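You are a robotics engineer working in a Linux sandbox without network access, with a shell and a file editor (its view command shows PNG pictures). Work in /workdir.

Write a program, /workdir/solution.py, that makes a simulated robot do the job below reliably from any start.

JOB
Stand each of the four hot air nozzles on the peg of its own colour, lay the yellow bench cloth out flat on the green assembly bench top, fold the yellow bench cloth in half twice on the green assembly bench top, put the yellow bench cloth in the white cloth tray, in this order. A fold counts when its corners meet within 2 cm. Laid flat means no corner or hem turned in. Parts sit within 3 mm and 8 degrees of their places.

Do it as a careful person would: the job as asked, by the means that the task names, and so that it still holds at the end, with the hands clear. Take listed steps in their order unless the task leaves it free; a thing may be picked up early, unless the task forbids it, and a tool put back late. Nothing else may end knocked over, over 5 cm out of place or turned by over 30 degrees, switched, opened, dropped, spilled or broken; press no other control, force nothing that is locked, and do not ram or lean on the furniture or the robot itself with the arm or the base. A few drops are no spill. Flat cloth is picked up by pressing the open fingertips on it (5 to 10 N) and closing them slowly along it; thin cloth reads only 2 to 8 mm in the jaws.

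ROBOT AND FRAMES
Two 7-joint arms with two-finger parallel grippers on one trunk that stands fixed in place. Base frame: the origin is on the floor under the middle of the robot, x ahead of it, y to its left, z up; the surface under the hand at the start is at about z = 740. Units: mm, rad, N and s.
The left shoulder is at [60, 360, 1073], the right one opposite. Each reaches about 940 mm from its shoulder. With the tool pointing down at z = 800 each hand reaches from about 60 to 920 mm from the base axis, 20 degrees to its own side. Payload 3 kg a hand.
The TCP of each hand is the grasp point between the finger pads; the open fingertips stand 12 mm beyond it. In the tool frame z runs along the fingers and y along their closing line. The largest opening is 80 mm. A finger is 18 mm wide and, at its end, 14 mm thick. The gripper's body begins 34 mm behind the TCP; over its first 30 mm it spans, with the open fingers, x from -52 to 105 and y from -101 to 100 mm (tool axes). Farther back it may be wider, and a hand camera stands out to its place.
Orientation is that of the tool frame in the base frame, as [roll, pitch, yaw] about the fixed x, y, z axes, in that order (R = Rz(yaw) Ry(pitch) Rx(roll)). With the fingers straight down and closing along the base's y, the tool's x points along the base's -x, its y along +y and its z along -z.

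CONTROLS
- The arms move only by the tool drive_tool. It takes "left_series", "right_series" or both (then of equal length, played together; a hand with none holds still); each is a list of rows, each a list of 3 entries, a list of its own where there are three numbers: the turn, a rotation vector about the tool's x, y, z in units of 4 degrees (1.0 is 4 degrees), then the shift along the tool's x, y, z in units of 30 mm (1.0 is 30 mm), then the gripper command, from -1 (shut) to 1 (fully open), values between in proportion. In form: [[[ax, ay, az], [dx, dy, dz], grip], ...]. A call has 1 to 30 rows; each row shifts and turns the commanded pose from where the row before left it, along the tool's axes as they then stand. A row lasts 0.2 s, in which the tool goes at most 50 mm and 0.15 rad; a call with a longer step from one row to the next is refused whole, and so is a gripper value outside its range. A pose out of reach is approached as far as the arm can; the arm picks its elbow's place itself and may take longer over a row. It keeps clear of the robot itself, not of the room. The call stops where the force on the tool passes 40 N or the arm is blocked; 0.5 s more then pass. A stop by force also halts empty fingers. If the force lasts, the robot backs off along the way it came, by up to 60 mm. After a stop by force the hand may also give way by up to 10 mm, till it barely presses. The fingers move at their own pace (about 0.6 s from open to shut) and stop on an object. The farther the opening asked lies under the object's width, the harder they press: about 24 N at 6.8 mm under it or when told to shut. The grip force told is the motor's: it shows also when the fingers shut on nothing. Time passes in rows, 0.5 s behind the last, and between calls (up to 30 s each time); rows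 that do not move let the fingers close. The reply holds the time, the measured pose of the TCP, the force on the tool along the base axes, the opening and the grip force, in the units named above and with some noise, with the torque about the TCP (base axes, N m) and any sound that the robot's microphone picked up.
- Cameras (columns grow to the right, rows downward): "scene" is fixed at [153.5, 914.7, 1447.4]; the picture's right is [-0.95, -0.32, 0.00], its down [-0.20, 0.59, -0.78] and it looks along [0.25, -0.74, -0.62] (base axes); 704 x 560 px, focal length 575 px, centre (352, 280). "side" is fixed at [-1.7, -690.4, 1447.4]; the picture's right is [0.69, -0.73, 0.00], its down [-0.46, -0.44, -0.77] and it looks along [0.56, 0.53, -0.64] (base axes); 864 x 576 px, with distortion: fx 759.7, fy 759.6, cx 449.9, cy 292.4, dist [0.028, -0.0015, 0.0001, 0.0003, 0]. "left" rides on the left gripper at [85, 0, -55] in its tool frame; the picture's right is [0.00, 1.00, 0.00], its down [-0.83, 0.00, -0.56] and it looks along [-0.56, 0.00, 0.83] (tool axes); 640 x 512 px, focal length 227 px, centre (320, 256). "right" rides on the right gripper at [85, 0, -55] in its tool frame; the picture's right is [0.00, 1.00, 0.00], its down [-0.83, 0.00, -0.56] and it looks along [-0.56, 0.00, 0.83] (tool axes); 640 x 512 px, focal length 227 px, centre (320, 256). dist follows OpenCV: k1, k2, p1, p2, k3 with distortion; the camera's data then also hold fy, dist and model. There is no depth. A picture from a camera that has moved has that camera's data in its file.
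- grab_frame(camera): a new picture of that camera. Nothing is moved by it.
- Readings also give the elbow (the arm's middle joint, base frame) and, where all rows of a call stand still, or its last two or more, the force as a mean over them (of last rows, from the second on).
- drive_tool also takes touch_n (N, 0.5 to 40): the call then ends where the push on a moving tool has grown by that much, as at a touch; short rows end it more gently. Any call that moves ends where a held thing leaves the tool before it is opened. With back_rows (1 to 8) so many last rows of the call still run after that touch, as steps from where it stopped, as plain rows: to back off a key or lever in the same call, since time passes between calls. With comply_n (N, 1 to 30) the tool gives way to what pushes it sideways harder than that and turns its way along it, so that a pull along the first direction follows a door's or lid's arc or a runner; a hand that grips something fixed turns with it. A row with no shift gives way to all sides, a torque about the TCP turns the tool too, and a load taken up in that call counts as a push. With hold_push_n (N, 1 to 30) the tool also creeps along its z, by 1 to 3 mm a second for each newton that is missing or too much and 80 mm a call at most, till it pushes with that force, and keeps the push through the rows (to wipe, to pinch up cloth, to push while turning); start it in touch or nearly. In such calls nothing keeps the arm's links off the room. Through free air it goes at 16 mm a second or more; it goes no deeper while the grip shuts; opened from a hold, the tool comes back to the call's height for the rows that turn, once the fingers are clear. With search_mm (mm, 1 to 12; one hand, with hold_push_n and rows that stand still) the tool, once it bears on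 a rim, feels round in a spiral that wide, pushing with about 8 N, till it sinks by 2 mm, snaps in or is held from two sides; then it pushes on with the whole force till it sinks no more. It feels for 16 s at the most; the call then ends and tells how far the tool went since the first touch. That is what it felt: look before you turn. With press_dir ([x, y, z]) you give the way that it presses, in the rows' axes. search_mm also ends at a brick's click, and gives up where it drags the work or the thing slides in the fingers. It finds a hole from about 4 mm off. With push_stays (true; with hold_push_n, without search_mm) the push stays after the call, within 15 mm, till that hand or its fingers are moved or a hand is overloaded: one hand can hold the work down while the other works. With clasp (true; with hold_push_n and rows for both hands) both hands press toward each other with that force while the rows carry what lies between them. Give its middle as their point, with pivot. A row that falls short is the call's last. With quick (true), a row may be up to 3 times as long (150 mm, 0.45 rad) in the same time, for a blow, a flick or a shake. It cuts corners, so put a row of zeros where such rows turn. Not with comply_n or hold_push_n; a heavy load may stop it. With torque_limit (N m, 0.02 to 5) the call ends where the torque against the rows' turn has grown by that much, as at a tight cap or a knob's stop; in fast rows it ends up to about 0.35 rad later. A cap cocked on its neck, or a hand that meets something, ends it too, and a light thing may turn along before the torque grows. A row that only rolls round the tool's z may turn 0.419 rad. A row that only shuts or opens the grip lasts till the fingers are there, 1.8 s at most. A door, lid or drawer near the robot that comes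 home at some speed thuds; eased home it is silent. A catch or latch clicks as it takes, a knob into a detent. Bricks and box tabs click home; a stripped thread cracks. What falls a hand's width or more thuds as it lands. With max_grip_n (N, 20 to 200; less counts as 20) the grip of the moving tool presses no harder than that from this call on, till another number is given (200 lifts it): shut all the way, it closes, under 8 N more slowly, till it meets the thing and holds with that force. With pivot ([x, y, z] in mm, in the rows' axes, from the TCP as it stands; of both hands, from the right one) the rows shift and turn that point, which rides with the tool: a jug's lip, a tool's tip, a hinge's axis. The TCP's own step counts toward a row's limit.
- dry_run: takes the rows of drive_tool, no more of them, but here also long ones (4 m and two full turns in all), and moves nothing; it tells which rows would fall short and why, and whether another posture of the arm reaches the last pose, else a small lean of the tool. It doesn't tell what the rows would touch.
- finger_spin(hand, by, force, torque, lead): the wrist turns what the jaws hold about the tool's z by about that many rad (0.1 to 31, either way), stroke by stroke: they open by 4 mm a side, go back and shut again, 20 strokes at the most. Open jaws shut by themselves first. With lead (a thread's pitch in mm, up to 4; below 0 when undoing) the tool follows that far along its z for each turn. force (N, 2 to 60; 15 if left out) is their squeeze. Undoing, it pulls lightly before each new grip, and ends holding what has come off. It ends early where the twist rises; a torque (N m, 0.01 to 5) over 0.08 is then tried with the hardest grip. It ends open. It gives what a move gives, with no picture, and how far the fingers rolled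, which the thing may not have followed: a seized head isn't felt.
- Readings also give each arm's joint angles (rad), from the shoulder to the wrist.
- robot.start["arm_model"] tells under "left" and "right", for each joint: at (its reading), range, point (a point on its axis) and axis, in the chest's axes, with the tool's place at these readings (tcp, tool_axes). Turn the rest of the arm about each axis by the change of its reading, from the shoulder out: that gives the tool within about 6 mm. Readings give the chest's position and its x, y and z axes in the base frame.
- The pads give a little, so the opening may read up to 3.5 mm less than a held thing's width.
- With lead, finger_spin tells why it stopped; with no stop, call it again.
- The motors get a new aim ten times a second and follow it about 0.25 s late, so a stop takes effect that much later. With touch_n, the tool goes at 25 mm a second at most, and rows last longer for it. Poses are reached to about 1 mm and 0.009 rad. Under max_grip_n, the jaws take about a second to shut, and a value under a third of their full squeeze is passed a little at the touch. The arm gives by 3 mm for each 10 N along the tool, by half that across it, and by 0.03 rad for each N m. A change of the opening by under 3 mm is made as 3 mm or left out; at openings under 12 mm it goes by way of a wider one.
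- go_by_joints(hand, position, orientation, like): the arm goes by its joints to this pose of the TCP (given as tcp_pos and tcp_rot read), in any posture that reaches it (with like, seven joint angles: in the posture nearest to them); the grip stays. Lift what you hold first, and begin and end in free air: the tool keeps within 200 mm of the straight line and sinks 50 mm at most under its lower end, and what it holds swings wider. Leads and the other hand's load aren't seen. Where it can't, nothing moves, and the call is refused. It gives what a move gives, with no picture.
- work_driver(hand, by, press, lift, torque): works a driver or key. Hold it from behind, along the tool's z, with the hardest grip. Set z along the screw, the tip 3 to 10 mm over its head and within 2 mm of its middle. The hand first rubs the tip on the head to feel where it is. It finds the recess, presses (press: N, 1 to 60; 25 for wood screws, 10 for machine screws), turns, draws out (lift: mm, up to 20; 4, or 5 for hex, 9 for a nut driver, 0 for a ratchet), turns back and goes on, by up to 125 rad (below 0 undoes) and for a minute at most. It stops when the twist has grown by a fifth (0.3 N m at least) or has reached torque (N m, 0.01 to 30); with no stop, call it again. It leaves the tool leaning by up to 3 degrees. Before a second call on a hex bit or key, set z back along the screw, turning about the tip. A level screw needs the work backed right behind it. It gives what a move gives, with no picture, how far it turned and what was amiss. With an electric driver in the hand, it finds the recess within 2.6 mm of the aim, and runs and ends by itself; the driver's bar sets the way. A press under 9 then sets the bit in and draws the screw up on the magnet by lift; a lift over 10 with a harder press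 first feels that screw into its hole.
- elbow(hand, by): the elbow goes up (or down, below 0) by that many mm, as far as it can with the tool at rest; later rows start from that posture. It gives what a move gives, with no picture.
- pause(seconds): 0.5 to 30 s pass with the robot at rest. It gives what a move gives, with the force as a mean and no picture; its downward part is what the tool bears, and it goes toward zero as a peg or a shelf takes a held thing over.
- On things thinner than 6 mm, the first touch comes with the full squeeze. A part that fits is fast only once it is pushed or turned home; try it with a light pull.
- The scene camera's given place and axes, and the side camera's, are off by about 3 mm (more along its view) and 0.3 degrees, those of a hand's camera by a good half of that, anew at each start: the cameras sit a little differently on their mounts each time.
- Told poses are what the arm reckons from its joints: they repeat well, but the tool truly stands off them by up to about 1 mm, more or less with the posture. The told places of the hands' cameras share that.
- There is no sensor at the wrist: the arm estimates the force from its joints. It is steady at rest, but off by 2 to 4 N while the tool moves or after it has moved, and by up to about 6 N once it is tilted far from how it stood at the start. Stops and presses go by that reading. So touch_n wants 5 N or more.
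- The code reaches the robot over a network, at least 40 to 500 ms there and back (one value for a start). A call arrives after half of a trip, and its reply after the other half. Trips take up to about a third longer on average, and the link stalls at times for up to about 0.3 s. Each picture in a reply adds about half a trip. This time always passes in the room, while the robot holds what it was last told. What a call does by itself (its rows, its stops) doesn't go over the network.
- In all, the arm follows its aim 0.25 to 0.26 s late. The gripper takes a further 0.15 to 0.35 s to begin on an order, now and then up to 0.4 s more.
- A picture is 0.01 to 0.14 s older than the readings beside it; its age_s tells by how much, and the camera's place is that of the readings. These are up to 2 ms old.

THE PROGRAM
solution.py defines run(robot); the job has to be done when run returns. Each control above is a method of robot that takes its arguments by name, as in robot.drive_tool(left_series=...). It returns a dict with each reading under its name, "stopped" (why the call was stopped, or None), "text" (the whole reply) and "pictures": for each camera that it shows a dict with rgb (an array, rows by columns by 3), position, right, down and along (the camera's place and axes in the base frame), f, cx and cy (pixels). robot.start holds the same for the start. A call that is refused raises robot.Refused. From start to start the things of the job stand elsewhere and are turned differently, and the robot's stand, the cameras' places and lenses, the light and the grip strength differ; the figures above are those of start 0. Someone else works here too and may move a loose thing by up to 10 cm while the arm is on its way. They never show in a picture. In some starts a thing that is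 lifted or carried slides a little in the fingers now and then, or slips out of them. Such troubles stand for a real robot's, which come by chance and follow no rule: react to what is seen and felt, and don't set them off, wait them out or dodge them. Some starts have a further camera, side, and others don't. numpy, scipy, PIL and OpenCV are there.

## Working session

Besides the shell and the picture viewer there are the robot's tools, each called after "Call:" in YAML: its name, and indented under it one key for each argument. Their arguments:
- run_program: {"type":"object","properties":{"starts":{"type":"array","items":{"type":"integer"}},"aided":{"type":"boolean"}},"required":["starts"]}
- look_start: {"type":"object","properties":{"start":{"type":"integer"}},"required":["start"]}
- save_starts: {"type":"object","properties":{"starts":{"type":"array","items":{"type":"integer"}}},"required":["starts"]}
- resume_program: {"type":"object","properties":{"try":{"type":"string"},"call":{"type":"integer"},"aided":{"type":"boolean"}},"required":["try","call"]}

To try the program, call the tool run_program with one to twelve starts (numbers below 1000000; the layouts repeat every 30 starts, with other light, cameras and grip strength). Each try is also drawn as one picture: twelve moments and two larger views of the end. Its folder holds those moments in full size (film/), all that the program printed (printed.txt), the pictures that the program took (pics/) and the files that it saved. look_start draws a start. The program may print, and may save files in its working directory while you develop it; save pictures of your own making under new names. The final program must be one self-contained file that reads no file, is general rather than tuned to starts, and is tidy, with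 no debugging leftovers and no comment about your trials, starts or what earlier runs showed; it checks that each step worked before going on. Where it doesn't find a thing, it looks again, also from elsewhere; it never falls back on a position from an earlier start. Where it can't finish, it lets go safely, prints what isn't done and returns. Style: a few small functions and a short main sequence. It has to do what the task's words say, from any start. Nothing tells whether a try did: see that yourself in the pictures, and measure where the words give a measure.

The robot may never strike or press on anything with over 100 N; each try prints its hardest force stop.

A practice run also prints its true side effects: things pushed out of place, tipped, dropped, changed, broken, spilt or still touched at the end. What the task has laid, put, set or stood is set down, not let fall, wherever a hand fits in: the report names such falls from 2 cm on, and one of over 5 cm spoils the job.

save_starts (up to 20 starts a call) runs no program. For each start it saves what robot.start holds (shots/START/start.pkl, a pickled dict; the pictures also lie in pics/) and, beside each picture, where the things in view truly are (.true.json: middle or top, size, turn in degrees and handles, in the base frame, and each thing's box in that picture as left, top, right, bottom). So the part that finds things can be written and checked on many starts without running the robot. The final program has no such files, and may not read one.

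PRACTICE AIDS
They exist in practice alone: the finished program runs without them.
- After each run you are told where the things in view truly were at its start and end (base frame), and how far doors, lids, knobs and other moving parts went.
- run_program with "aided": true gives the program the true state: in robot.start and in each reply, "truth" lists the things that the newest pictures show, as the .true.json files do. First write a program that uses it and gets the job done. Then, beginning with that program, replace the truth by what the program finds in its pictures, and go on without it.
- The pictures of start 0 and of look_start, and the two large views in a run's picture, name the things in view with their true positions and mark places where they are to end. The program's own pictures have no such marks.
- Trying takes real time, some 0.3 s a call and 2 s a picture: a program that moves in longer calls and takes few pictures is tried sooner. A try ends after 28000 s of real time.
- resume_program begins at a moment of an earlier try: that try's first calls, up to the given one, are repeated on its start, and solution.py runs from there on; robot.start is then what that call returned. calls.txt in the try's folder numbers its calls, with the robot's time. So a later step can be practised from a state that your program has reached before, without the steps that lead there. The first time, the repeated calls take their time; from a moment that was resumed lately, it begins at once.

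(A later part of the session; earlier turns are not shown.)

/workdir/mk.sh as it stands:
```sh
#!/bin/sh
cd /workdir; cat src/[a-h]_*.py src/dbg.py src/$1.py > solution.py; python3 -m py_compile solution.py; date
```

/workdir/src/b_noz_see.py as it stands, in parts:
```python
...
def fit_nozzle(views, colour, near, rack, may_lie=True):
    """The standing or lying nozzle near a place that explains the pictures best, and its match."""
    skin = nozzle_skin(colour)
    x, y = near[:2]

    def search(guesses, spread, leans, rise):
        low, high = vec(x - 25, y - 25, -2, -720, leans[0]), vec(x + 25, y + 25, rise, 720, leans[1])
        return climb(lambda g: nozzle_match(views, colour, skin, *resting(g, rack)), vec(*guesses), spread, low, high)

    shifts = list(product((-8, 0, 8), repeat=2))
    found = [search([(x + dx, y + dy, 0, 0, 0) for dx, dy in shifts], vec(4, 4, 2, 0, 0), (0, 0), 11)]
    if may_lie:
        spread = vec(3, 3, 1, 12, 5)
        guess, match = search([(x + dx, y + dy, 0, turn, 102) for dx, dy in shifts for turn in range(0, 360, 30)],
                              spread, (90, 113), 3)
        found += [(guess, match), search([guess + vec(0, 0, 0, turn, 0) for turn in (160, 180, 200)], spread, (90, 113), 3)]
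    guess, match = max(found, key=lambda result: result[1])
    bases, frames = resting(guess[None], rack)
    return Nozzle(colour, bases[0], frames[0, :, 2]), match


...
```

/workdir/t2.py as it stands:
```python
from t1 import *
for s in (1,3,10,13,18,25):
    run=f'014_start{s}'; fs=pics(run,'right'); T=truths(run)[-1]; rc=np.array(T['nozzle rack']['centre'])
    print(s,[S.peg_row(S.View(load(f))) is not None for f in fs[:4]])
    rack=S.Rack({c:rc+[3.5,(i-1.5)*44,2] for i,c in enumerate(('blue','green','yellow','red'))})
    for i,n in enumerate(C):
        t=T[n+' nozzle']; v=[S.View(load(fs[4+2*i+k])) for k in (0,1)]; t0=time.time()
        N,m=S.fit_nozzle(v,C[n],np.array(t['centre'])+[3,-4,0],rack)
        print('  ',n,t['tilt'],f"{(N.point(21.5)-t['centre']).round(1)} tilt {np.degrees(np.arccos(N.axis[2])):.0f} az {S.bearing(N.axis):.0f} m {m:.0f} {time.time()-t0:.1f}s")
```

```bash
cd /workdir; sed -i 's/for turn in (160, 180, 200)\]/for turn in range(160, 201, 10)]/' src/b_noz_see.py; python3 t2.py; ./mk.sh x2
```

```text
1 [True, True, True, True]
   fine 0 [1.8 0.4 1.4] tilt 0 az 0 m 305 0.5s
   small 111 [ 0.1 -0.2  1.6] tilt 103 az 102 m 954 0.5s
   medium 107 [ 1.4 -2.5  1. ] tilt 104 az -123 m 931 0.5s
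   wide 0 [ 1.2 -0.1  0.9] tilt 0 az 0 m 221 0.6s
3 [True, True, True, True]
   fine 0 [ 0.1  1.5 -0.2] tilt 0 az 0 m 435 0.5s
   small 111 [-0.3  1.2 -2. ] tilt 106 az -118 m 905 0.6s
   medium 0 [ 0.8  2.3 -1.1] tilt 0 az 0 m 206 0.6s
   wide 103 [-1.2  1.2 -0.4] tilt 103 az 168 m 1093 0.6s
10 [True, True, True, True]
   fine 92 [-2.2  1.   0.9] tilt 94 az 167 m 761 0.6s
   small 0 [-0.4  2.  -1.1] tilt 0 az 0 m 402 0.5s
   medium 108 [-0.9  0.9 -2.4] tilt 111 az 137 m 1271 0.6s
   wide 103 [-3.   2.9 -1.8] tilt 97 az -156 m 1052 0.5s
13 [True, True, True, True]
   fine 92 [-1.7  0.1 -0.9] tilt 92 az 161 m 817 0.6s
   small 0 [-0.5  0.3 -1.1] tilt 0 az 0 m 442 0.5s
   medium 0 [-0.2  0.2 -1.4] tilt 0 az 0 m 449 0.4s
   wide 103 [-1.1  0.4 -0.4] tilt 103 az -175 m 1028 0.5s
18 [True, True, True, True]
   fine 97 [-1.2  0.9  2.1] tilt 98 az -171 m 833 0.4s
   small 92 [-1.   0.4  0.1] tilt 98 az 93 m 886 0.6s
   medium 0 [0.2 2.4 1. ] tilt 0 az 0 m 362 0.5s
   wide 0 [-0.3  1.5  1.4] tilt 0 az 0 m 510 0.5s
25 [True, True, True, True]
   fine 111 [ 1.2 -0.9  0.8] tilt 105 az -97 m 805 0.5s
   small 0 [1.1 0.7 2.6] tilt 0 az 0 m 492 0.5s
   medium 0 [ 2.1  2.1 -0.3] tilt 0 az 0 m 295 0.5s
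   wide 104 [-0.2  1.2  0.2] tilt 97 az 123 m 1080 0.5s
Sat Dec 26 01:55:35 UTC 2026
```

Call:
run_program:
  starts: [0,1,3,4,5,10,13,14,18,21,25,28]
  aided: true

```text
start 0: the program ran to its end; ended at 553 s after 260 calls; force stops 0; side effects: none; picture: runs/015_start0/film.png
truly, at the start (base frame, mm): fine nozzle middle [442.0, -249.0, 769.0], turned 41.0 degrees; small nozzle middle [515.0, -213.0, 769.0], turned 78.0 degrees; medium nozzle middle [390.0, -384.0, 751.0], turned -123.0 degrees; wide nozzle middle [469.0, -307.0, 769.0], turned -85.0 degrees; yellow bench cloth middle [534.0, 97.0, 766.0], its own corners [[578.0, 140.0, 741.0], [627.0, 75.0, 750.0], [516.0, 14.0, 745.0], [523.0, 235.0, 741.0]], 17% lying open; green assembly bench top top [700.0, 60.0, 740.0], turned -90.0 degrees; white cloth tray top [562.0, 409.0, 744.0], turned 85.0 degrees; nozzle rack middle [585.0, -300.0, 760.0], turned -90.0 degrees; nozzle panel middle [535.0, -300.0, 744.0], turned -90.0 degrees; cloth tray middle [562.0, 409.0, 755.0], turned -95.0 degrees
truly, at the end (base frame, mm): fine nozzle middle [593.0, -231.0, 781.0], turned 44.0 degrees; small nozzle middle [585.0, -276.0, 781.0], turned 46.0 degrees; medium nozzle middle [390.0, -384.0, 751.0], turned -123.0 degrees; wide nozzle middle [469.0, -307.0, 769.0], turned -86.0 degrees; yellow bench cloth middle [534.0, 97.0, 766.0], its own corners [[578.0, 140.0, 741.0], [627.0, 75.0, 750.0], [516.0, 14.0, 745.0], [523.0, 235.0, 741.0]], 17% lying open; green assembly bench top top [700.0, 60.0, 740.0], turned -90.0 degrees; white cloth tray top [562.0, 409.0, 744.0], turned 85.0 degrees; nozzle rack middle [577.0, -296.0, 760.0], turned -100.0 degrees; nozzle panel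 middle [535.0, -300.0, 744.0], turned -90.0 degrees; cloth tray middle [562.0, 409.0, 755.0], turned -95.0 degrees
trouble not all nozzles could be put on their pegs

start 1: the program ran to its end; ended at 230 s after 119 calls; force stops 0; side effects: none; picture: runs/015_start1/film.png
truly, at the start (base frame, mm): fine nozzle middle [445.0, -275.0, 769.0], turned -131.0 degrees; small nozzle middle [525.0, -153.0, 751.0], turned 10.0 degrees; medium nozzle middle [432.0, -446.0, 751.0], turned 22.0 degrees; wide nozzle middle [495.0, -309.0, 769.0], turned 55.0 degrees; yellow bench cloth middle [530.0, 33.0, 761.0], its own corners [[588.0, 73.0, 741.0], [611.0, -3.0, 754.0], [488.0, -30.0, 763.0], [553.0, 161.0, 741.0]], 18% lying open; green assembly bench top top [700.0, 60.0, 740.0], turned -90.0 degrees; white cloth tray top [619.0, 380.0, 744.0], turned 87.0 degrees; nozzle rack middle [585.0, -300.0, 760.0], turned -90.0 degrees; nozzle panel middle [535.0, -300.0, 744.0], turned -90.0 degrees; cloth tray middle [619.0, 380.0, 755.0], turned -93.0 degrees
truly, at the end (base frame, mm): fine nozzle middle [589.0, -234.0, 781.0], turned -131.0 degrees; small nozzle middle [589.0, -278.0, 781.0], turned -14.0 degrees; medium nozzle middle [590.0, -322.0, 781.0], turned -80.0 degrees; wide nozzle middle [589.0, -366.0, 781.0], turned 15.0 degrees; yellow bench cloth middle [530.0, 33.0, 761.0], its own corners [[588.0, 73.0, 741.0], [611.0, -3.0, 754.0], [488.0, -30.0, 763.0], [553.0, 161.0, 741.0]], 18% lying open; green assembly bench top top [700.0, 60.0, 740.0], turned -90.0 degrees; white cloth tray top [619.0, 380.0, 744.0], turned 87.0 degrees; nozzle panel middle [535.0, -300.0, 744.0], turned -90.0 degrees; nozzle rack middle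 [585.0, -300.0, 760.0], turned -90.0 degrees; cloth tray middle [619.0, 380.0, 755.0], turned -93.0 degrees
done

start 3: the program ran to its end; ended at 240 s after 131 calls; force stops 0; side effects: none; picture: runs/015_start3/film.png
truly, at the start (base frame, mm): fine nozzle middle [532.0, -395.0, 769.0], turned 90.0 degrees; small nozzle middle [430.0, -433.0, 751.0], turned 159.0 degrees; medium nozzle middle [526.0, -256.0, 769.0], turned -178.0 degrees; wide nozzle middle [398.0, -306.0, 752.0], turned 128.0 degrees; yellow bench cloth middle [518.0, 77.0, 763.0], its own corners [[576.0, 89.0, 741.0], [587.0, 11.0, 757.0], [440.0, 18.0, 742.0], [519.0, 198.0, 741.0]], 16% lying open; green assembly bench top top [700.0, 60.0, 740.0], turned -90.0 degrees; white cloth tray top [596.0, 397.0, 744.0], turned 88.0 degrees; nozzle rack middle [585.0, -300.0, 760.0], turned -90.0 degrees; nozzle panel middle [535.0, -300.0, 744.0], turned -90.0 degrees; cloth tray middle [596.0, 397.0, 755.0], turned -92.0 degrees
truly, at the end (base frame, mm): fine nozzle middle [589.0, -234.0, 781.0], turned 160.0 degrees; small nozzle middle [589.0, -278.0, 781.0], turned 165.0 degrees; medium nozzle middle [588.0, -322.0, 781.0], turned -126.0 degrees; wide nozzle middle [589.0, -366.0, 781.0], turned 105.0 degrees; yellow bench cloth middle [518.0, 77.0, 763.0], its own corners [[576.0, 89.0, 741.0], [587.0, 11.0, 757.0], [440.0, 18.0, 742.0], [519.0, 198.0, 741.0]], 16% lying open; green assembly bench top top [700.0, 60.0, 740.0], turned -90.0 degrees; white cloth tray top [596.0, 397.0, 744.0], turned 88.0 degrees; nozzle panel middle [535.0, -300.0, 744.0], turned -90.0 degrees; nozzle rack middle [585.0, -300.0, 760.0], turned -90.0 degrees; cloth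 tray middle [596.0, 397.0, 755.0], turned -92.0 degrees
done

start 4: the program ran to its end; ended at 241 s after 117 calls; force stops 1, the hardest at 43 N; side effects: none; picture: runs/015_start4/film.png
truly, at the start (base frame, mm): fine nozzle middle [450.0, -312.0, 769.0], turned 57.0 degrees; small nozzle middle [501.0, -231.0, 769.0], turned -90.0 degrees; medium nozzle middle [444.0, -229.0, 769.0], turned -38.0 degrees; wide nozzle middle [501.0, -277.0, 769.0], turned -90.0 degrees; yellow bench cloth middle [578.0, 43.0, 763.0], its own corners [[631.0, 69.0, 741.0], [668.0, -5.0, 752.0], [537.0, -43.0, 741.0], [605.0, 163.0, 768.0]], 16% lying open; green assembly bench top top [700.0, 60.0, 740.0], turned -90.0 degrees; white cloth tray top [583.0, 383.0, 744.0], turned 98.0 degrees; nozzle panel middle [535.0, -300.0, 744.0], turned -90.0 degrees; nozzle rack middle [585.0, -300.0, 760.0], turned -90.0 degrees; cloth tray middle [583.0, 383.0, 755.0], turned -82.0 degrees
truly, at the end (base frame, mm): fine nozzle middle [584.0, -234.0, 781.0], turned 57.0 degrees; small nozzle middle [585.0, -278.0, 781.0], turned -104.0 degrees; medium nozzle middle [586.0, -322.0, 781.0], turned -17.0 degrees; wide nozzle middle [586.0, -366.0, 781.0], turned -78.0 degrees; yellow bench cloth middle [578.0, 44.0, 756.0], its own corners [[632.0, 70.0, 741.0], [671.0, -5.0, 753.0], [533.0, -43.0, 741.0], [598.0, 166.0, 768.0]], 17% lying open; green assembly bench top top [700.0, 60.0, 740.0], turned -90.0 degrees; white cloth tray top [583.0, 383.0, 744.0], turned 98.0 degrees; nozzle panel middle [535.0, -300.0, 744.0], turned -90.0 degrees; nozzle rack middle [581.0, -300.0, 760.0], turned -89.0 degrees; cloth tray middle [583.0, 383.0, 755.0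], turned -82.0 degrees
done

start 5: the program ran to its end; ended at 332 s after 165 calls; force stops 0; side effects: none; picture: runs/015_start5/film.png
truly, at the start (base frame, mm): fine nozzle middle [493.0, -323.0, 769.0], turned -90.0 degrees; small nozzle middle [484.0, -154.0, 751.0], turned -140.0 degrees; medium nozzle middle [510.0, -449.0, 751.0], turned -5.0 degrees; wide nozzle middle [394.0, -311.0, 752.0], turned -39.0 degrees; yellow bench cloth middle [519.0, 67.0, 762.0], its own corners [[580.0, 84.0, 741.0], [599.0, 10.0, 750.0], [460.0, 23.0, 742.0], [566.0, 176.0, 762.0]], 18% lying open; green assembly bench top top [700.0, 60.0, 740.0], turned -90.0 degrees; white cloth tray top [644.0, 396.0, 744.0], turned 83.0 degrees; nozzle rack middle [585.0, -300.0, 760.0], turned -90.0 degrees; nozzle panel middle [535.0, -300.0, 744.0], turned -90.0 degrees; cloth tray middle [644.0, 396.0, 755.0], turned -97.0 degrees
truly, at the end (base frame, mm): fine nozzle middle [588.0, -234.0, 781.0], turned -49.0 degrees; small nozzle middle [588.0, -278.0, 781.0], turned -43.0 degrees; medium nozzle middle [588.0, -322.0, 781.0], turned 14.0 degrees; wide nozzle middle [589.0, -367.0, 781.0], turned -75.0 degrees; yellow bench cloth middle [519.0, 67.0, 762.0], its own corners [[580.0, 84.0, 741.0], [599.0, 10.0, 750.0], [460.0, 23.0, 742.0], [566.0, 176.0, 762.0]], 18% lying open; green assembly bench top top [700.0, 60.0, 740.0], turned -90.0 degrees; white cloth tray top [644.0, 396.0, 744.0], turned 83.0 degrees; nozzle panel middle [535.0, -300.0, 744.0], turned -90.0 degrees; nozzle rack middle [585.0, -300.0, 760.0], turned -90.0 degrees; cloth tray middle [644.0, 396.0, 755.0], turned -97.0 degrees
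done

start 10: the program ran to its end; ended at 264 s after 141 calls; force stops 0; side effects: none; picture: runs/015_start10/film.png
truly, at the start (base frame, mm): fine nozzle middle [294.0, -461.0, 752.0], turned 77.0 degrees; small nozzle middle [391.0, -372.0, 769.0], turned -23.0 degrees; medium nozzle middle [292.0, -423.0, 751.0], turned 76.0 degrees; wide nozzle middle [294.0, -312.0, 752.0], turned -87.0 degrees; yellow bench cloth middle [445.0, -10.0, 760.0], its own corners [[499.0, 23.0, 741.0], [549.0, -42.0, 751.0], [413.0, -92.0, 741.0], [452.0, 122.0, 743.0]], 18% lying open; green assembly bench top top [600.0, -40.0, 740.0], turned -90.0 degrees; white cloth tray top [469.0, 277.0, 744.0], turned 76.0 degrees; nozzle rack middle [485.0, -400.0, 760.0], turned -90.0 degrees; nozzle panel middle [435.0, -400.0, 744.0], turned -90.0 degrees; cloth tray middle [469.0, 277.0, 755.0], turned -104.0 degrees
truly, at the end (base frame, mm): fine nozzle middle [489.0, -334.0, 781.0], turned 165.0 degrees; small nozzle middle [488.0, -378.0, 781.0], turned 27.0 degrees; medium nozzle middle [489.0, -421.0, 781.0], turned 107.0 degrees; wide nozzle middle [490.0, -467.0, 781.0], turned 18.0 degrees; yellow bench cloth middle [445.0, -10.0, 760.0], its own corners [[499.0, 23.0, 741.0], [549.0, -42.0, 751.0], [413.0, -92.0, 741.0], [452.0, 122.0, 743.0]], 18% lying open; green assembly bench top top [600.0, -40.0, 740.0], turned -90.0 degrees; white cloth tray top [469.0, 277.0, 744.0], turned 76.0 degrees; nozzle panel middle [435.0, -400.0, 744.0], turned -90.0 degrees; nozzle rack middle [485.0, -400.0, 760.0], turned -90.0 degrees; cloth tray middle [469.0, 277.0, 755.0], turned -104.0 degrees
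done

start 13: the program ran to its end; ended at 308 s after 161 calls; force stops 2, the hardest at 40 N; side effects: none; picture: runs/015_start13/film.png
truly, at the start (base frame, mm): fine nozzle middle [353.0, -292.0, 752.0], turned -111.0 degrees; small nozzle middle [427.0, -368.0, 769.0], turned 6.0 degrees; medium nozzle middle [430.0, -315.0, 769.0], turned -71.0 degrees; wide nozzle middle [347.0, -490.0, 752.0], turned 145.0 degrees; yellow bench cloth middle [429.0, -60.0, 766.0], its own corners [[479.0, -43.0, 741.0], [504.0, -117.0, 751.0], [361.0, -94.0, 741.0], [504.0, 34.0, 746.0]], 15% lying open; green assembly bench top top [650.0, -40.0, 740.0], turned -90.0 degrees; white cloth tray top [523.0, 275.0, 744.0], turned 104.0 degrees; nozzle rack middle [535.0, -400.0, 760.0], turned -90.0 degrees; nozzle panel middle [485.0, -400.0, 744.0], turned -90.0 degrees; cloth tray middle [523.0, 275.0, 755.0], turned -76.0 degrees
truly, at the end (base frame, mm): fine nozzle middle [539.0, -334.0, 781.0], turned 14.0 degrees; small nozzle middle [539.0, -379.0, 781.0], turned 86.0 degrees; medium nozzle middle [540.0, -422.0, 781.0], turned -118.0 degrees; wide nozzle middle [538.0, -467.0, 781.0], turned 103.0 degrees; yellow bench cloth middle [429.0, -60.0, 766.0], its own corners [[479.0, -43.0, 741.0], [504.0, -117.0, 751.0], [361.0, -94.0, 741.0], [504.0, 34.0, 746.0]], 15% lying open; green assembly bench top top [650.0, -40.0, 740.0], turned -90.0 degrees; white cloth tray top [523.0, 275.0, 744.0], turned 104.0 degrees; nozzle panel middle [485.0, -400.0, 744.0], turned -90.0 degrees; nozzle rack middle [535.0, -400.0, 760.0], turned -90.0 degrees; cloth tray middle [523.0, 275.0, 755.0], turned -76.0 degrees
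done

start 14: the program ran to its end; ended at 264 s after 132 calls; force stops 0; side effects: none; picture: runs/015_start14/film.png
truly, at the start (base frame, mm): fine nozzle middle [400.0, -265.0, 751.0], turned -72.0 degrees; small nozzle middle [471.0, -100.0, 751.0], turned 58.0 degrees; medium nozzle middle [469.0, -327.0, 769.0], turned 75.0 degrees; wide nozzle middle [464.0, -207.0, 769.0], turned 54.0 degrees; yellow bench cloth middle [619.0, 97.0, 764.0], its own corners [[696.0, 117.0, 741.0], [702.0, 44.0, 752.0], [562.0, 46.0, 741.0], [674.0, 203.0, 756.0]], 17% lying open; green assembly bench top top [700.0, 110.0, 740.0], turned -90.0 degrees; white cloth tray top [608.0, 439.0, 744.0], turned 72.0 degrees; nozzle rack middle [585.0, -250.0, 760.0], turned -90.0 degrees; nozzle panel middle [535.0, -250.0, 744.0], turned -90.0 degrees; cloth tray middle [608.0, 439.0, 755.0], turned -108.0 degrees
truly, at the end (base frame, mm): fine nozzle middle [589.0, -183.0, 781.0], turned 18.0 degrees; small nozzle middle [588.0, -228.0, 781.0], turned -75.0 degrees; medium nozzle middle [589.0, -272.0, 781.0], turned 74.0 degrees; wide nozzle middle [589.0, -316.0, 781.0], turned 127.0 degrees; yellow bench cloth middle [619.0, 97.0, 764.0], its own corners [[696.0, 117.0, 741.0], [702.0, 44.0, 752.0], [562.0, 46.0, 741.0], [674.0, 203.0, 756.0]], 17% lying open; green assembly bench top top [700.0, 110.0, 740.0], turned -90.0 degrees; white cloth tray top [608.0, 439.0, 744.0], turned 72.0 degrees; nozzle panel middle [535.0, -250.0, 744.0], turned -90.0 degrees; nozzle rack middle [585.0, -250.0, 760.0], turned -90.0 degrees; cloth tray middle [608.0, 439.0, 755.0], turned -108.0 degrees
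done

start 18: the program ran to its end; ended at 664 s after 333 calls; force stops 1, the hardest at 40 N; side effects: none; picture: runs/015_start18/film.png
truly, at the start (base frame, mm): fine nozzle middle [402.0, -447.0, 752.0], turned -81.0 degrees; small nozzle middle [517.0, -257.0, 752.0], turned -179.0 degrees; medium nozzle middle [497.0, -396.0, 769.0], turned -40.0 degrees; wide nozzle middle [444.0, -333.0, 769.0], turned -47.0 degrees; yellow bench cloth middle [552.0, -7.0, 763.0], its own corners [[618.0, 7.0, 741.0], [621.0, -73.0, 749.0], [462.0, -34.0, 741.0], [608.0, 116.0, 763.0]], 16% lying open; green assembly bench top top [700.0, -40.0, 740.0], turned -90.0 degrees; white cloth tray top [564.0, 319.0, 744.0], turned 89.0 degrees; nozzle rack middle [585.0, -400.0, 760.0], turned -90.0 degrees; nozzle panel middle [535.0, -400.0, 744.0], turned -90.0 degrees
truly, at the end (base frame, mm): fine nozzle middle [402.0, -447.0, 752.0], turned -81.0 degrees; small nozzle middle [579.0, -391.0, 781.0], turned -151.0 degrees; medium nozzle middle [589.0, -434.0, 781.0], turned -26.0 degrees; wide nozzle middle [740.0, -337.0, 765.0], turned 78.0 degrees; yellow bench cloth middle [700.0, -297.0, 753.0], its own corners [[660.0, -310.0, 783.0], [631.0, -305.0, 746.0], [752.0, -424.0, 742.0], [677.0, -200.0, 765.0]], 21% lying open; green assembly bench top top [700.0, -40.0, 740.0], turned -90.0 degrees; white cloth tray top [564.0, 319.0, 744.0], turned 89.0 degrees; nozzle rack middle [580.0, -414.0, 760.0], turned -77.0 degrees; nozzle panel middle [535.0, -400.0, 744.0], turned -90.0 degrees; cloth tray middle [564.0, 319.0, 755.0], turned -91.0 degrees
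trouble not all nozzles could be put on their pegs

start 21: the program ran to its end; ended at 540 s after 287 calls; force stops 1, the hardest at 40 N; side effects: none; picture: runs/015_start21/film.png
truly, at the start (base frame, mm): fine nozzle middle [409.0, -164.0, 752.0], turned -137.0 degrees; small nozzle middle [531.0, -288.0, 769.0], turned 179.0 degrees; medium nozzle middle [462.0, -372.0, 769.0], turned -113.0 degrees; wide nozzle middle [392.0, -325.0, 752.0], turned -49.0 degrees; yellow bench cloth middle [550.0, 83.0, 766.0], its own corners [[593.0, 91.0, 741.0], [614.0, 17.0, 751.0], [482.0, 56.0, 742.0], [607.0, 193.0, 758.0]], 14% lying open; green assembly bench top top [700.0, 60.0, 740.0], turned -90.0 degrees; white cloth tray top [664.0, 389.0, 744.0], turned 81.0 degrees; nozzle rack middle [585.0, -300.0, 760.0], turned -90.0 degrees; nozzle panel middle [535.0, -300.0, 744.0], turned -90.0 degrees; cloth tray middle [664.0, 389.0, 755.0], turned -99.0 degrees
truly, at the end (base frame, mm): fine nozzle middle [750.0, -191.0, 761.0], turned -28.0 degrees; small nozzle middle [581.0, -287.0, 781.0], turned -91.0 degrees; medium nozzle middle [588.0, -330.0, 781.0], turned -103.0 degrees; wide nozzle middle [780.0, -264.0, 752.0], turned 165.0 degrees; yellow bench cloth middle [702.0, -269.0, 761.0], its own corners [[657.0, -231.0, 741.0], [697.0, -205.0, 741.0], [778.0, -217.0, 772.0], [631.0, -227.0, 741.0]], 15% lying open; green assembly bench top top [700.0, 60.0, 740.0], turned -90.0 degrees; white cloth tray top [664.0, 389.0, 744.0], turned 81.0 degrees; nozzle rack middle [581.0, -309.0, 760.0], turned -81.0 degrees; nozzle panel middle [535.0, -300.0, 744.0], turned -90.0 degrees; cloth tray middle [664.0, 389.0, 755.0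], turned -99.0 degrees
trouble not all nozzles could be put on their pegs

start 25: the program ran to its end; ended at 222 s after 119 calls; force stops 0; side effects: none; picture: runs/015_start25/film.png
truly, at the start (base frame, mm): fine nozzle middle [447.0, -449.0, 750.0], turned -36.0 degrees; small nozzle middle [396.0, -309.0, 761.0], turned -159.0 degrees; medium nozzle middle [518.0, -225.0, 769.0], turned 119.0 degrees; wide nozzle middle [424.0, -167.0, 752.0], turned 43.0 degrees; yellow bench cloth middle [558.0, 12.0, 762.0], its own corners [[612.0, 39.0, 741.0], [652.0, -28.0, 751.0], [515.0, -43.0, 741.0], [581.0, 129.0, 755.0]], 19% lying open; green assembly bench top top [700.0, 60.0, 740.0], turned -90.0 degrees; white cloth tray top [641.0, 373.0, 744.0], turned 90.0 degrees; nozzle panel middle [535.0, -300.0, 744.0], turned -90.0 degrees; nozzle rack middle [585.0, -300.0, 760.0], turned -90.0 degrees; cloth tray middle [641.0, 373.0, 755.0], turned -90.0 degrees
truly, at the end (base frame, mm): fine nozzle middle [589.0, -234.0, 781.0], turned 48.0 degrees; small nozzle middle [589.0, -278.0, 781.0], turned -108.0 degrees; medium nozzle middle [589.0, -323.0, 781.0], turned 118.0 degrees; wide nozzle middle [590.0, -366.0, 781.0], turned 166.0 degrees; yellow bench cloth middle [558.0, 12.0, 762.0], its own corners [[612.0, 39.0, 741.0], [652.0, -28.0, 751.0], [515.0, -43.0, 741.0], [581.0, 129.0, 755.0]], 19% lying open; green assembly bench top top [700.0, 60.0, 740.0], turned -90.0 degrees; white cloth tray top [641.0, 373.0, 744.0], turned 90.0 degrees; nozzle panel middle [535.0, -300.0, 744.0], turned -90.0 degrees; nozzle rack middle [585.0, -300.0, 760.0], turned -90.0 degrees; cloth tray middle [641.0, 373.0, 755.0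], turned -90.0 degrees
done

start 28: the program ran to its end; ended at 794 s after 366 calls; force stops 1, the hardest at 45 N; side effects: none; picture: runs/015_start28/film.png
truly, at the start (base frame, mm): fine nozzle middle [434.0, -441.0, 752.0], turned -13.0 degrees; small nozzle middle [500.0, -247.0, 769.0], turned -111.0 degrees; medium nozzle middle [506.0, -396.0, 769.0], turned 25.0 degrees; wide nozzle middle [450.0, -253.0, 769.0], turned -41.0 degrees; yellow bench cloth middle [556.0, 87.0, 761.0], its own corners [[632.0, 131.0, 741.0], [645.0, 45.0, 757.0], [523.0, 1.0, 741.0], [557.0, 199.0, 767.0]], 17% lying open; green assembly bench top top [700.0, 60.0, 740.0], turned -90.0 degrees; white cloth tray top [623.0, 373.0, 744.0], turned 93.0 degrees; nozzle panel middle [535.0, -300.0, 744.0], turned -90.0 degrees; nozzle rack middle [585.0, -300.0, 760.0], turned -90.0 degrees; cloth tray middle [623.0, 373.0, 755.0], turned -87.0 degrees
truly, at the end (base frame, mm): fine nozzle middle [434.0, -441.0, 752.0], turned -13.0 degrees; small nozzle middle [687.0, -275.0, 755.0], turned -35.0 degrees; medium nozzle middle [691.0, -178.0, 752.0], turned 124.0 degrees; wide nozzle middle [737.0, -333.0, 761.0], turned -106.0 degrees; yellow bench cloth middle [704.0, -219.0, 758.0], its own corners [[813.0, -148.0, 752.0], [734.0, -306.0, 741.0], [756.0, -302.0, 741.0], [677.0, -190.0, 786.0]], 15% lying open; green assembly bench top top [700.0, 60.0, 740.0], turned -90.0 degrees; white cloth tray top [623.0, 373.0, 744.0], turned 93.0 degrees; nozzle rack middle [580.0, -304.0, 760.0], turned -100.0 degrees; nozzle panel middle [535.0, -300.0, 744.0], turned -90.0 degrees; cloth tray middle [623.0, 373.0, 755.0], turned -87.0 degrees
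trouble not all nozzles could be put on their pegs
```

```bash
cd /workdir; cut -c1-230 runs/015_start0/log.txt | sed -n 9,75p; for s in 0 1 3 4 5 10 13 14 18 21 25 28; do tail -1 runs/015_start$s/log.txt | cut -c1-8; done | tr '\n' ' '
```

```text
[  19] #9 pic right fin [442, -249, 769] t0 sma [515, -213, 769] t0 med [390, -384, 751] t108 wid [469, -307, 769] t0
   > find_rack = Rack({blue:[589.9, -366.1, 762.0], green:[589.7, -321.2, 762.0], yellow:[589.3, -276.4, 762.0], red:[588.9, -231.5, 762.0]})
[  21] #10 t=13.6 drive  |r [568.9, -298.6, 942.4] F[-0.7, 0.7, -0.5] o79.9 
[  22] #11 pic right fin [442, -249, 769] t0 sma [515, -213, 769] t0 med [390, -384, 751] t108 wid [469, -307, 769] t0
[  26] #12 t=17.0 drive  |r [499.2, -368.9, 932.3] F[0.1, 0.3, 0.5] o79.9 
[  27] #13 pic right fin [442, -249, 769] t0 sma [515, -213, 769] t0 med [390, -384, 751] t108 wid [469, -307, 769] t0
   > find_nozzle blue = Nozzle(blue, [467.7, -305.1, 746.0], [0.0, 0.0, 1.0])
   > find_nozzle green = Nozzle(green, [405.9, -395.8, 756.2], [-0.78, 0.54, -0.3])
   > find_nozzle yellow = Nozzle(yellow, [515.4, -209.5, 747.6], [0.0, 0.0, 1.0])
   > find_nozzle red = Nozzle(red, [440.2, -245.9, 746.6], [0.0, 0.0, 1.0])
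   > best_grasp = Pose([515.4, -209.5, 762.6], 0, 0.0, 0.0, 40, 45.0)
[  40] #14 t=22.9 drive  |r [515.0, -209.3, 845.0] F[-0.5, -1.1, -1.6] o79.9 
[  41] #15 pic right fin [442, -249, 769] t0 sma [500, -269, 769] t0 med [390, -384, 751] t108 wid [469, -307, 769] t0
[  45] #16 t=26.1 drive  |r [515.2, -209.5, 845.1] F[0.6, 0.2, -0.6] o79.9 
[  46] #17 pic right fin [442, -249, 769] t0 sma [500, -269, 769] t0 med [390, -384, 751] t108 wid [469, -307, 769] t0
   > look_closely = None
[  54] #18 t=32.9 drive  |r [569.2, -298.2, 942.3] F[-0.9, 1.2, -1.5] o79.9 
[  55] #19 pic right fin [442, -249, 769] t0 sma [500, -269, 769] t0 med [390, -384, 751] t108 wid [469, -307, 769] t0
[  59] #20 t=36.3 drive  |r [499.5, -368.2, 932.6] F[0.3, 0.7, -0.1] o79.9 
[  60] #21 pic right fin [442, -249, 769] t0 sma [500, -269, 769] t0 med [390, -384, 751] t108 wid [469, -307, 769] t0
   > find_nozzle blue = Nozzle(blue, [467.0, -304.4, 746.0], [0.0, 0.0, 1.0])
   > find_nozzle green = Nozzle(green, [406.1, -395.8, 756.6], [-0.78, 0.55, -0.28])
   > find_nozzle yellow = Nozzle(yellow, [587.8, -273.0, 769.4], [0.0, 0.0, 1.0])
   > find_nozzle red = Nozzle(red, [440.9, -245.4, 746.6], [0.0, 0.0, 1.0])
   > best_grasp = Pose([587.8, -273.0, 784.4], 0, 0.0, 0.0, 40, 45.0)
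[  68] #22 t=41.5 drive  |r [587.4, -272.5, 845.3] F[-1.4, 0.2, -0.3] o79.9 
[  70] #23 pic right fin [442, -249, 769] t0 sma [500, -269, 769] t0 med [390, -384, 751] t108 wid [469, -307, 769] t0
[  74] #24 t=44.7 drive  |r [587.8, -272.6, 845.3] F[-1.2, 0.6, -0.5] o79.9 
[  75] #25 pic right fin [442, -249, 769] t0 sma [500, -269, 769] t0 med [390, -384, 751] t108 wid [469, -307, 769] t0
   > look_closely = Nozzle(yellow, [594.2, -271.0, 765.4], [0.0, 0.0, 1.0])
   > best_grasp = Pose([594.2, -271.0, 780.4], 90, 0.0, 0.0, 40, 45.0)
[  80] #26 t=48.7 drive  |r [593.9, -270.0, 813.4] F[-0.4, 0.9, 0.2] o40.0 
[  83] #27 t=50.8 drive  |r [594.3, -270.0, 780.6] F[-1.0, 0.8, 1.0] o40.0 
[  86] #28 t=52.3 drive  |r [593.8, -269.8, 780.5] F[-2.9, 1.3, 0.7] o18.4 
[  89] #29 t=53.8 drive  |r [594.1, -270.5, 844.4] F[0.2, 0.4, -7.2] o18.4 
   > pick = True
   > free_place = Pose([739.5, -228.8, 758.0], 90, 0.0, 0.0, 0, 45.0)
[  91] #30 t=54.7 drive  |r [589.8, -275.3, 845.0] F[0.8, 1.9, -5.8] o18.4 
[  93] #31 t=56.0 drive  |r [588.7, -276.2, 788.5] F[-0.1, 0.2, -4.2] o18.4 
[  96] #32 t=57.5 drive stopped in row 4 (right hand): the force on the tool changed by as much as was asked; the  |r [589.7, -275.2, 781.4] F[-0.3, 0.1, -2.7] o18.4 {'stopped in row 4 (right hand)': "the force on the tool changed
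   > lower_until_touch = 6.4
[ 134] #33 t=74.8 drive  |r [589.1, -269.3, 779.0] F[-5.2, -4.7, 3.1] o18.4 {'the right tool went since the first touch': [-0.6, 5.9, -2.4]}
[ 139] #34 t=78.2 drive  |r [589.8, -269.1, 862.5] F[0.1, 1.3, -0.6] o38.2 
[ 142] #35 t=81.3 drive  |r [570.4, -299.2, 939.2] F[-0.2, 1.1, -1.2] o79.9 
[ 144] #36 pic right fin [442, -249, 769] t0 sma [500, -269, 769] t0 med [390, -384, 751] t108 wid [469, -307, 769] t0
[ 147] #37 t=84.9 drive  |r [500.3, -369.8, 928.5] F[-0.1, 0.4, -0.3] o79.9 
[ 148] #38 pic right fin [442, -249, 769] t0 sma [500, -269, 769] t0 med [390, -384, 751] t108 wid [469, -307, 769] t0
   > find_nozzle blue = Nozzle(blue, [467.6, -304.6, 746.0], [0.0, 0.0, 1.0])
   > find_nozzle green = Nozzle(green, [405.8, -395.7, 756.7], [-0.79, 0.54, -0.31])
   > find_nozzle yellow = Nozzle(yellow, [499.4, -266.8, 746.1], [0.0, 0.0, 1.0])
   > find_nozzle red = Nozzle(red, [441.7, -245.6, 747.7], [0.0, 0.0, 1.0])
   > best_grasp = Pose([499.4, -266.8, 761.1], 30, 0.0, 0.0, 40, 45.0)
[ 156] #39 t=89.7 drive  |r [500.0, -267.1, 842.8] F[-0.3, -0.3, 0.4] o79.9 
[ 157] #40 pic right fin [442, -249, 769] t0 sma [500, -269, 769] t0 med [390, -384, 751] t108 wid [469, -307, 769] t0
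[ 160] #41 t=93.0 drive  |r [500.4, -266.7, 842.4] F[-0.2, 0.4, 0.2] o79.9 
[ 161] #42 pic right fin [442, -249, 769] t0 sma [500, -269, 769] t0 med [390, -384, 751] t108 wid [469, -307, 769] t0
   > look_closely = Nozzle(yellow, [500.6, -267.7, 746.5], [0.0, 0.0, 1.0])
   > best_grasp = Pose([500.6, -267.7, 761.5], 30, 0.0, 0.0, 40, 45.0)
[ 164] #43 t=95.2 drive  |r [501.5, -266.7, 800.3] F[-0.3, -0.8, 0.0] o40.0 
[ 168] #44 t=98.0 drive stopped in row 9 (right hand): the force on the tool changed by as much as was asked; the  |r [501.8, -266.8, 760.8] F[-1.1, 0.0, 1.3] o40.0 {'stopped in row 9 (right hand)': "the force on the tool changed 
[ 171] #45 t=100.2 drive  |r [500.8, -267.0, 864.2] F[-1.1, -0.2, -0.5] o40.0 
   > pick = False
[ 176] #46 t=105.0 drive  |r [569.5, -299.4, 942.1] F[-1.0, 0.2, -0.7] o79.9 
[ 177] #47 pic right fin [442, -249, 769] t0 sma [500, -269, 769] t0 med [390, -384, 751] t108 wid [469, -307, 769] t0
[ 180] #48 t=108.4 drive  |r [499.6, -369.1, 932.1] F[0.0, 0.8, -0.9] o79.9 
[ 181] #49 pic right fin [442, -249, 769] t0 sma [500, -269, 769] t0 med [390, -384, 751] t108 wid [469, -307, 769] t0
   > find_nozzle blue = Nozzle(blue, [552.9, -377.2, 746.0], [0.0, 0.0, 1.0])
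   > loo    > fin    > fin    > fin    > fin    > fin    > fin    > fin    > pic    > loo    > fin [1896] # 
```

```bash
cd /workdir; for s in 1 3 4 5 10 13 14 25; do echo "== $s"; grep -E "lower_until|since the first|passed|40 N|out of reach|pick = False|closely = None|left the tool" runs/015_start$s/log.txt | sed -E "s/\{'stopped.*//; s/   > lower_until_touch = /L/" | cut -c1-210 | tr '\n' ' '; echo; done; grep -n -B12 -A8 -m1 "40 N\|passed" runs/015_start13/log.txt | cut -c1-200
```

```text
== 1
L-0.5 L0.2 L-0.7 L3.1 L-0.5 L-0.7 L2.9 L-0.3 
== 3
[  55] #22 t=32.7 drive stopped in row 11 (right hand): the held thing left the tool; the commanded pose is now th |r [588.1, -232.3, 844.8] F[-0.3, 1.2, -0.1] o0.0  [  56] #23 t=33.5 drive stopped in row 2 (right hand): the held thing left the tool; the commanded pose is now the |r [587.4, -232.0, 826.6] F[0.5, 0.9, 0.3] o0.0  L40.3 [  91] #25 t=52.2 drive  |r [583.1, -234.4, 816.6] F[4.6, 0.5, 7.4] o0.0 {'the right tool went since the first touch': [-4.8, -2.1, 1.5]} L-1.4    > look_closely = None L0.3 L-1.0 L1.1 L-0.7 L-0.1 L5.1 L-0.4 
== 4
L0.6 L0.3 L-0.4    > pick = False [ 293] #82 t=163.7 drive stopped in row 3 (right hand): the held thing left the tool; the commanded pose is now the |r [588.4, -278.7, 803.0] F[-0.8, 0.1, 2.7] o5.8  L28.0 [ 325] #84 t=172.8 drive stopped in row 2 (right hand): it sank and bears again, or is held from two sides; the com |r [584.1, -277.8, 803.6] F[0.0, 2.1, 0.6] o5.8 {'the right tool went since the first touch':  [ 335] #87 t=177.4 drive stopped in row 3 (right hand): the force on the tool passed its limit at 43 N (the reading |r [739.8, -232.6, 783.4] F[-2.0, -0.7, 5.1] o5.8 {'stops so far': '1, the hardest at 43 N', ' L29.4 L10.1 [ 400] #104 t=214.2 drive stopped in row 2 (right hand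): it sank and bears again, or is held from two sides; the com |r [585.3, -277.9, 774.2] F[-0.1, 0.6, 1.6] o24.8 {'the right tool went since the first touch 
== 5
L1.2 L1.6 L3.1 [ 172] #58 t=112.7 drive stopped in row 6 (right hand): the held thing left the tool; the commanded pose is now the |r [736.1, -227.9, 843.8] F[-1.4, -0.1, 1.3] o0.0     > pick = False    > pick = False L1.7 L-0.5 L2.4 L-0.4 L-0.2 L3.1 L1.0 
== 10
L-0.1 L-0.5 L1.3 L8.4 [ 191] #62 t=112.1 drive stopped in row 2 (right hand): it sank and bears again, or is held from two sides; the com |r [489.7, -464.1, 774.2] F[-0.6, 1.1, -1.0] o24.6 {'the right tool went since the first touch L-0.8 L2.0 L-0.2 L0.1 L3.1 L0.6 
== 13
   > look_closely = None [  80] #29 t=50.9 drive stopped in row 6 (right hand): the held thing left the tool; the commanded pose is now the |r [480.0, -333.0, 844.9] F[0.3, 0.5, 1.0] o0.0     > pick = False L0.3 L-0.6 L-1.5 L-1.0 [ 295] #96 t=179.5 drive stopped in row 1 (right hand): the held thing left the tool; the commanded pose is now the |r [679.4, -331.8, 843.2] F[-1.1, 1.4, -0.3] o0.0  L9.0 [ 325] #99 t=191.8 drive stopped in row 2 (right hand): the force on the tool passed its limit at 40 N (the reading |r [538.7, -327.4, 783.8] F[-2.0, 0.6, 0.6] o0.0 {'the right tool went since the first touch': [ 329] #100 t=193.6 drive  |r [688.6, -331.2, 844.9] F[0.4, -0.7, -0.2] o0.0 {'stops so far': '1, the hardest at 40 N'} [ 331] #101 t=195.0 drive stopped in row 4 (right hand): the force on the tool passed its limit at 40 N (the reading |r [689.0, -329.7, 795.2] F[-0.5, 1.2, 2.5] o0.0 {'stops so far': '2, the hardest at 40 N', ' [ 333] #102 t=196.2 drive stopped in row 2 (right hand): the force on the tool changed by as much as was asked; the  |r [689.2, -329.7, 795.3] F[-1.5, 0.6, 1.9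] o0.0 {'stops so far': '2, the hardest at 40 N', ' L41.3 [ 336] #103 t=198.4 drive  |r [689.3, -329.6, 865.0] F[0.5, 0.4, -0.3] o38.1 {'stops so far': '2, the hardest at 40 N'} [ 341] #104 t=202.4 drive  |r [519.0, -399.9, 941.6] F[0.1, 0.5, 0.6] o80.0 {'stops so far': '2, the hardest at 40 N'} [ 347] #106 t=206.4 drive  |r [448.1, -470.4, 931.8] F[-0.6, 0.9, -0.2] o80.0 {'stops so far': '2, the hardest at 40 N'} [ 359] #108 t=211.4 drive  |r [689.8, -330.0, 844.5] F[-0.7, -0.1, -0.6] o80.0 {'stops so far': '2, the hardest at 40 N'} [ 366] #110 t=214.4 drive  |r [689.9, -330.0, 845.0] F[-1.2, 0.8, 1.3] o80.0 {'stops so far': '2, the hardest at 40 N'} [ 370] #112 t=216.3 drive  |r [688.1, -331.6, 799.9] F[-1.1, 1.3, 0.1] o40.0 {'stops so far': '2, the hardest at 40 N'} [ 372] #113 t=218.8 drive  |r [687.9, -331.9, 754.7] F[-1.8, 0.6, 0.4] o40.0 {'stops so far': '2, the hardest at 40 N'} [ 374] #114 t=220.2 drive  |r [687.9, -332.0, 754.6] F[-1.5, 0.9, 0.3] o24.8 {'stops so far': '2, the hardest at 40 N'} [ 378] #115 t=222.0 drive  |r [688.3, -331.3, 843.7] F[-0.1, 0.8, -0.9] o24.8 {'stops so far': '2, the hardest at 40 N'} [ 382] #116 t=223.6 drive  |r [537.5, -333.6, 844.1] F[0.5, -0.7, 1.1] o24.8 {'stops so far': '2, the hardest at 40 N'} [ 385] #117 t=224.8 drive  |r [537.7, -334.1, 787.9] F[-1.9, 0.7, 0.1] o24.8 {'stops so far': '2, the hardest at 40 N'} [ 389] #118 t=226.6 drive stopped in row 4 (right hand): the force on the tool changed by as much as was asked; the  |r [539.0, -333.9, 774.8] F[-0.9, 0.2, 1.1] o24.8 {'stops so far': '2, the hardest at 40 N',  L-0.2 [ 393] #119 t=228.8 drive  |r [537.5, -333.9, 864.9] F[-0.1, -0.1, -1.2] o37.8 {'stops so far': '2, the hardest at 40 N'} [ 397] #120 t=232.0 drive  |r [517.1, -401.4, 941.7] F[-1.5, 0.9, 0.3] o80.0 {'stops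 so far': '2, the hardest at 40 N'} [ 402] #122 t=235.2 drive  |r [447.7, -471.4, 931.8] F[-0.5, 1.3, -1.0] o80.0 {'stops so far': '2, the hardest at 40 N'} [ 408] #124 t=238.3 drive  |r [350.0, -489.8, 844.2] F[-0.5, 1.2, 1.5] o80.0 {'stops so far': '2, the hardest at 40 N'} [ 413] #126 t=241.3 drive  |r [350.6, -490.1, 843.9] F[-0.1, -0.4, -0.3] o80.0 {'stops so far': '2, the hardest at 40 N'} [ 418] #128 t=243.8 drive  |r [352.7, -489.1, 801.0] F[-0.8, 1.3, 0.4] o40.0 {'stops so far': '2, the hardest at 40 N'} [ 421] #129 t=246.2 drive  |r [351.9, -489.0, 757.4] F[-0.5, 0.8, 0.6] o40.0 {'stops so far': '2, the hardest at 40 N'} [ 424] #130 t=247.8 drive  |r [352.0, -489.0, 757.4] F[-0.6, 0.7, 0.7] o25.0 {'stops so far': '2, the hardest at 40 N'} [ 429] #131 t=250.1 drive  |r [352.8, -489.3, 844.7] F[-0.3, 1.2, -0.3] o25.0 {'stops so far': '2, the hardest at 40 N'} [ 437] #132 t=253.3 drive  |r [687.5, -331.2, 845.4] F[-0.4, 1.5, 0.2] o25.0 {'stops so far': '2, the hardest at 40 N'} [ 439] #133 t=254.5 drive  |r [687.5, -330.2, 772.9] F[-1.4, 0.3, 0.6] o25.0 {'stops so far': '2, the hardest at 40 N'} [ 442] #134 t=255.9 drive  |r [687.5, -330.4, 758.5] F[-0.5, 1.3, 0.6] o25.0 {'stops so far': '2, the hardest at 40 N'} L0.0 [ 446] #135 t=258.2 drive  |r [688.0, -330.7, 758.0] F[-0.6, 2.5, -0.7] o37.9 {'stops so far': '2, the hardest at 40 N'} [ 448] #136 t=259.6 drive  |r [688.0, -330.7, 757.7] F[-0.9, 2.2, -0.6] o24.6 {'stops so far': '2, the hardest at 40 N'} [ 457] #137 t=263.8 drive  |r [686.7, -330.3, 787.1] F[0.3, -1.0, 1.6] o24.6 {'stops so far': '2, the hardest at 40 N'} [ 460] #138 t=265.4 drive  |r [687.5, -330.5, 770.5] F[-0.2, -0.5, 0.5] o24.6 {'stops so far': '2, the hardest at 40 N'} [ 463] #139 t=267.1 drive stopped in row 4 (right hand): the force on the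 tool changed by as much as was asked; the  |r [687.7, -329.8, 759.9] F[0.4, -0.9, 1.8] o24.6 {'stops so far': '2, the hardest at 40 N',  L3.9 [ 468] #140 t=270.7 drive  |r [687.5, -330.0, 864.7] F[-0.2, -0.5, 0.3] o45.8 {'stops so far': '2, the hardest at 40 N'} [ 472] #141 t=274.0 drive  |r [517.4, -400.6, 941.2] F[-0.7, 0.2, 0.1] o77.8 {'stops so far': '2, the hardest at 40 N'} [ 478] #143 t=277.2 drive  |r [448.3, -471.6, 931.7] F[-0.2, 1.4, -0.5] o77.8 {'stops so far': '2, the hardest at 40 N'} [ 485] #145 t=281.4 drive  |r [688.6, -327.1, 844.4] F[0.6, -0.4, -0.3] o77.8 {'stops so far': '2, the hardest at 40 N'} [ 489] #147 t=284.4 drive  |r [689.0, -328.4, 844.9] F[-0.6, 1.0, -0.6] o77.8 {'stops so far': '2, the hardest at 40 N'} [ 493] #149 t=286.2 drive  |r [687.4, -329.2, 800.3] F[0.9, 0.5, 1.2] o39.7 {'stops so far': '2, the hardest at 40 N'} [ 496] #150 t=288.6 drive  |r [687.5, -329.4, 754.6] F[-1.3, 2.3, 1.2] o39.7 {'stops so far': '2, the hardest at 40 N'} [ 498] #151 t=290.1 drive  |r [687.5, -329.2, 754.6] F[-1.4, 2.1, 1.1] o24.8 {'stops so far': '2, the hardest at 40 N'} [ 501] #152 t=291.9 drive  |r [687.6, -329.0, 844.0] F[-0.4, 1.5, -0.3] o24.8 {'stops so far': '2, the hardest at 40 N'} [ 505] #153 t=293.7 drive  |r [538.3, -467.8, 844.3] F[-0.3, 0.8, 1.2] o24.8 {'stops so far': '2, the hardest at 40 N'} [ 508] #154 t=294.9 drive  |r [539.0, -467.9, 788.4] F[0.2, 0.2, 1.0] o24.8 {'stops so far': '2, the hardest at 40 N'} [ 511] #155 t=296.3 drive stopped in row 4 (right hand): the force on the tool changed by as much as was asked; the  |r [538.9, -466.8, 783.8] F[0.8, 2.0, 2.1] o24.8 {'stops so far': '2, the hardest at 40 N', ' L8.8 [ 518] #156 t=299.2 drive stopped in row 2 (right hand): it sank and bears again, or is held from two sides; the com |r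 [538.5, -467.5, 774.6] F[0.6, 2.2, 1.3] o24.8 {'the right tool went since the first touch' [ 521] #157 t=301.5 drive  |r [538.1, -467.3, 864.3] F[-1.6, -0.2, -0.8] o37.8 {'stops so far': '2, the hardest at 40 N'} [ 524] #158 t=304.5 drive  |r [518.4, -400.1, 941.6] F[-0.6, 0.3, 0.1] o79.8 {'stops so far': '2, the hardest at 40 N'} [ 527] #160 t=307.7 drive  |r [447.9, -469.3, 931.7] F[-0.6, 1.0, -0.2] o79.8 {'stops so far': '2, the hardest at 40 N'} 
== 14
L-0.2 L0.1 L-1.0 L3.0 L-0.1 [ 299] #90 t=176.4 drive stopped in row 6 (right hand): the held thing left the tool; the commanded pose is now the |r [405.7, -263.3, 845.0] F[1.1, -0.1, 0.0] o0.0     > pick = False L-0.6 L4.9 L-0.8 
== 25
L-0.2 L1.0 L0.1 L2.9 L-0.3 L-0.8 L-0.7 L-1.1 
143-   > look_closely = Nozzle(red, [689.0, -331.7, 740.4], [0.0, 0.0, 1.0])
144-   > best_grasp = Pose([689.0, -331.7, 755.4], 90, 0.0, 0.0, 40, 45.0)
145-[ 284] #92 t=173.1 drive  |r [689.0, -331.7, 798.6] F[-0.8, 1.1, 1.3] o39.8 
146-[ 287] #93 t=175.5 drive  |r [689.5, -331.7, 753.9] F[-0.9, 0.5, 1.4] o39.8 
147-[ 289] #94 t=176.9 drive  |r [689.6, -331.9, 753.6] F[-0.5, 1.1, 1.0] o24.8 
148-[ 294] #95 t=178.7 drive  |r [689.0, -331.4, 843.7] F[-0.4, 0.8, -0.4] o25.0 {'heard': 'thud'}
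149-   > pick = True
150-   > free_place = Pose([688.5, -330.5, 758.0], 90, 0.0, 0.0, 0, 45.0)
151-[ 295] #96 t=179.5 drive stopped in row 1 (right hand): the held thing left the tool; the commanded pose is now the |r [679.4, -331.8, 843.2] F[-1.1, 1.4, -0.3] o0.0 {'stopped in row 1 (right hand
152-[ 298] #97 t=181.5 drive  |r [538.3, -333.3, 788.8] F[-0.5, 0.4, 0.3] o0.0 
153-[ 300] #98 t=182.8 drive stopped in row 3 (right hand): the force on the tool changed by as much as was asked; the  |r [538.4, -333.4, 784.0] F[-0.4, 1.2, 0.8] o0.0 {'stopped in row 3 (right hand)
154-   > lower_until_touch = 9.0
155:[ 325] #99 t=191.8 drive stopped in row 2 (right hand): the force on the tool passed its limit at 40 N (the reading |r [538.7, -327.4, 783.8] F[-2.0, 0.6, 0.6] o0.0 {'the right tool went since the
156-[ 329] #100 t=193.6 drive  |r [688.6, -331.2, 844.9] F[0.4, -0.7, -0.2] o0.0 {'stops so far': '1, the hardest at 40 N'}
157-[ 331] #101 t=195.0 drive stopped in row 4 (right hand): the force on the tool passed its limit at 40 N (the reading |r [689.0, -329.7, 795.2] F[-0.5, 1.2, 2.5] o0.0 {'stops so far': '2, the harde
158-[ 333] #102 t=196.2 drive stopped in row 2 (right hand): the force on the tool changed by as much as was asked; the  |r [689.2, -329.7, 795.3] F[-1.5, 0.6, 1.9] o0.0 {'stops so far': '2, the harde
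159-   > lower_until_touch = 41.3
160-[ 336] #103 t=198.4 drive  |r [689.3, -329.6, 865.0] F[0.5, 0.4, -0.3] o38.1 {'stops so far': '2, the hardest at 40 N'}
161-[ 341] #104 t=202.4 drive  |r [519.0, -399.9, 941.6] F[0.1, 0.5, 0.6] o80.0 {'stops so far': '2, the hardest at 40 N'}
162-[ 343] #105 pic right fin [689, -331, 761] t0 sma [540, -378, 781] t0 med [540, -421, 781] t0 wid [347, -490, 752] t103
163-[ 347] #106 t=206.4 drive  |r [448.1, -470.4, 931.8] F[-0.6, 0.9, -0.2] o80.0 {'stops so far': '2, the hardest at 40 N'}
```

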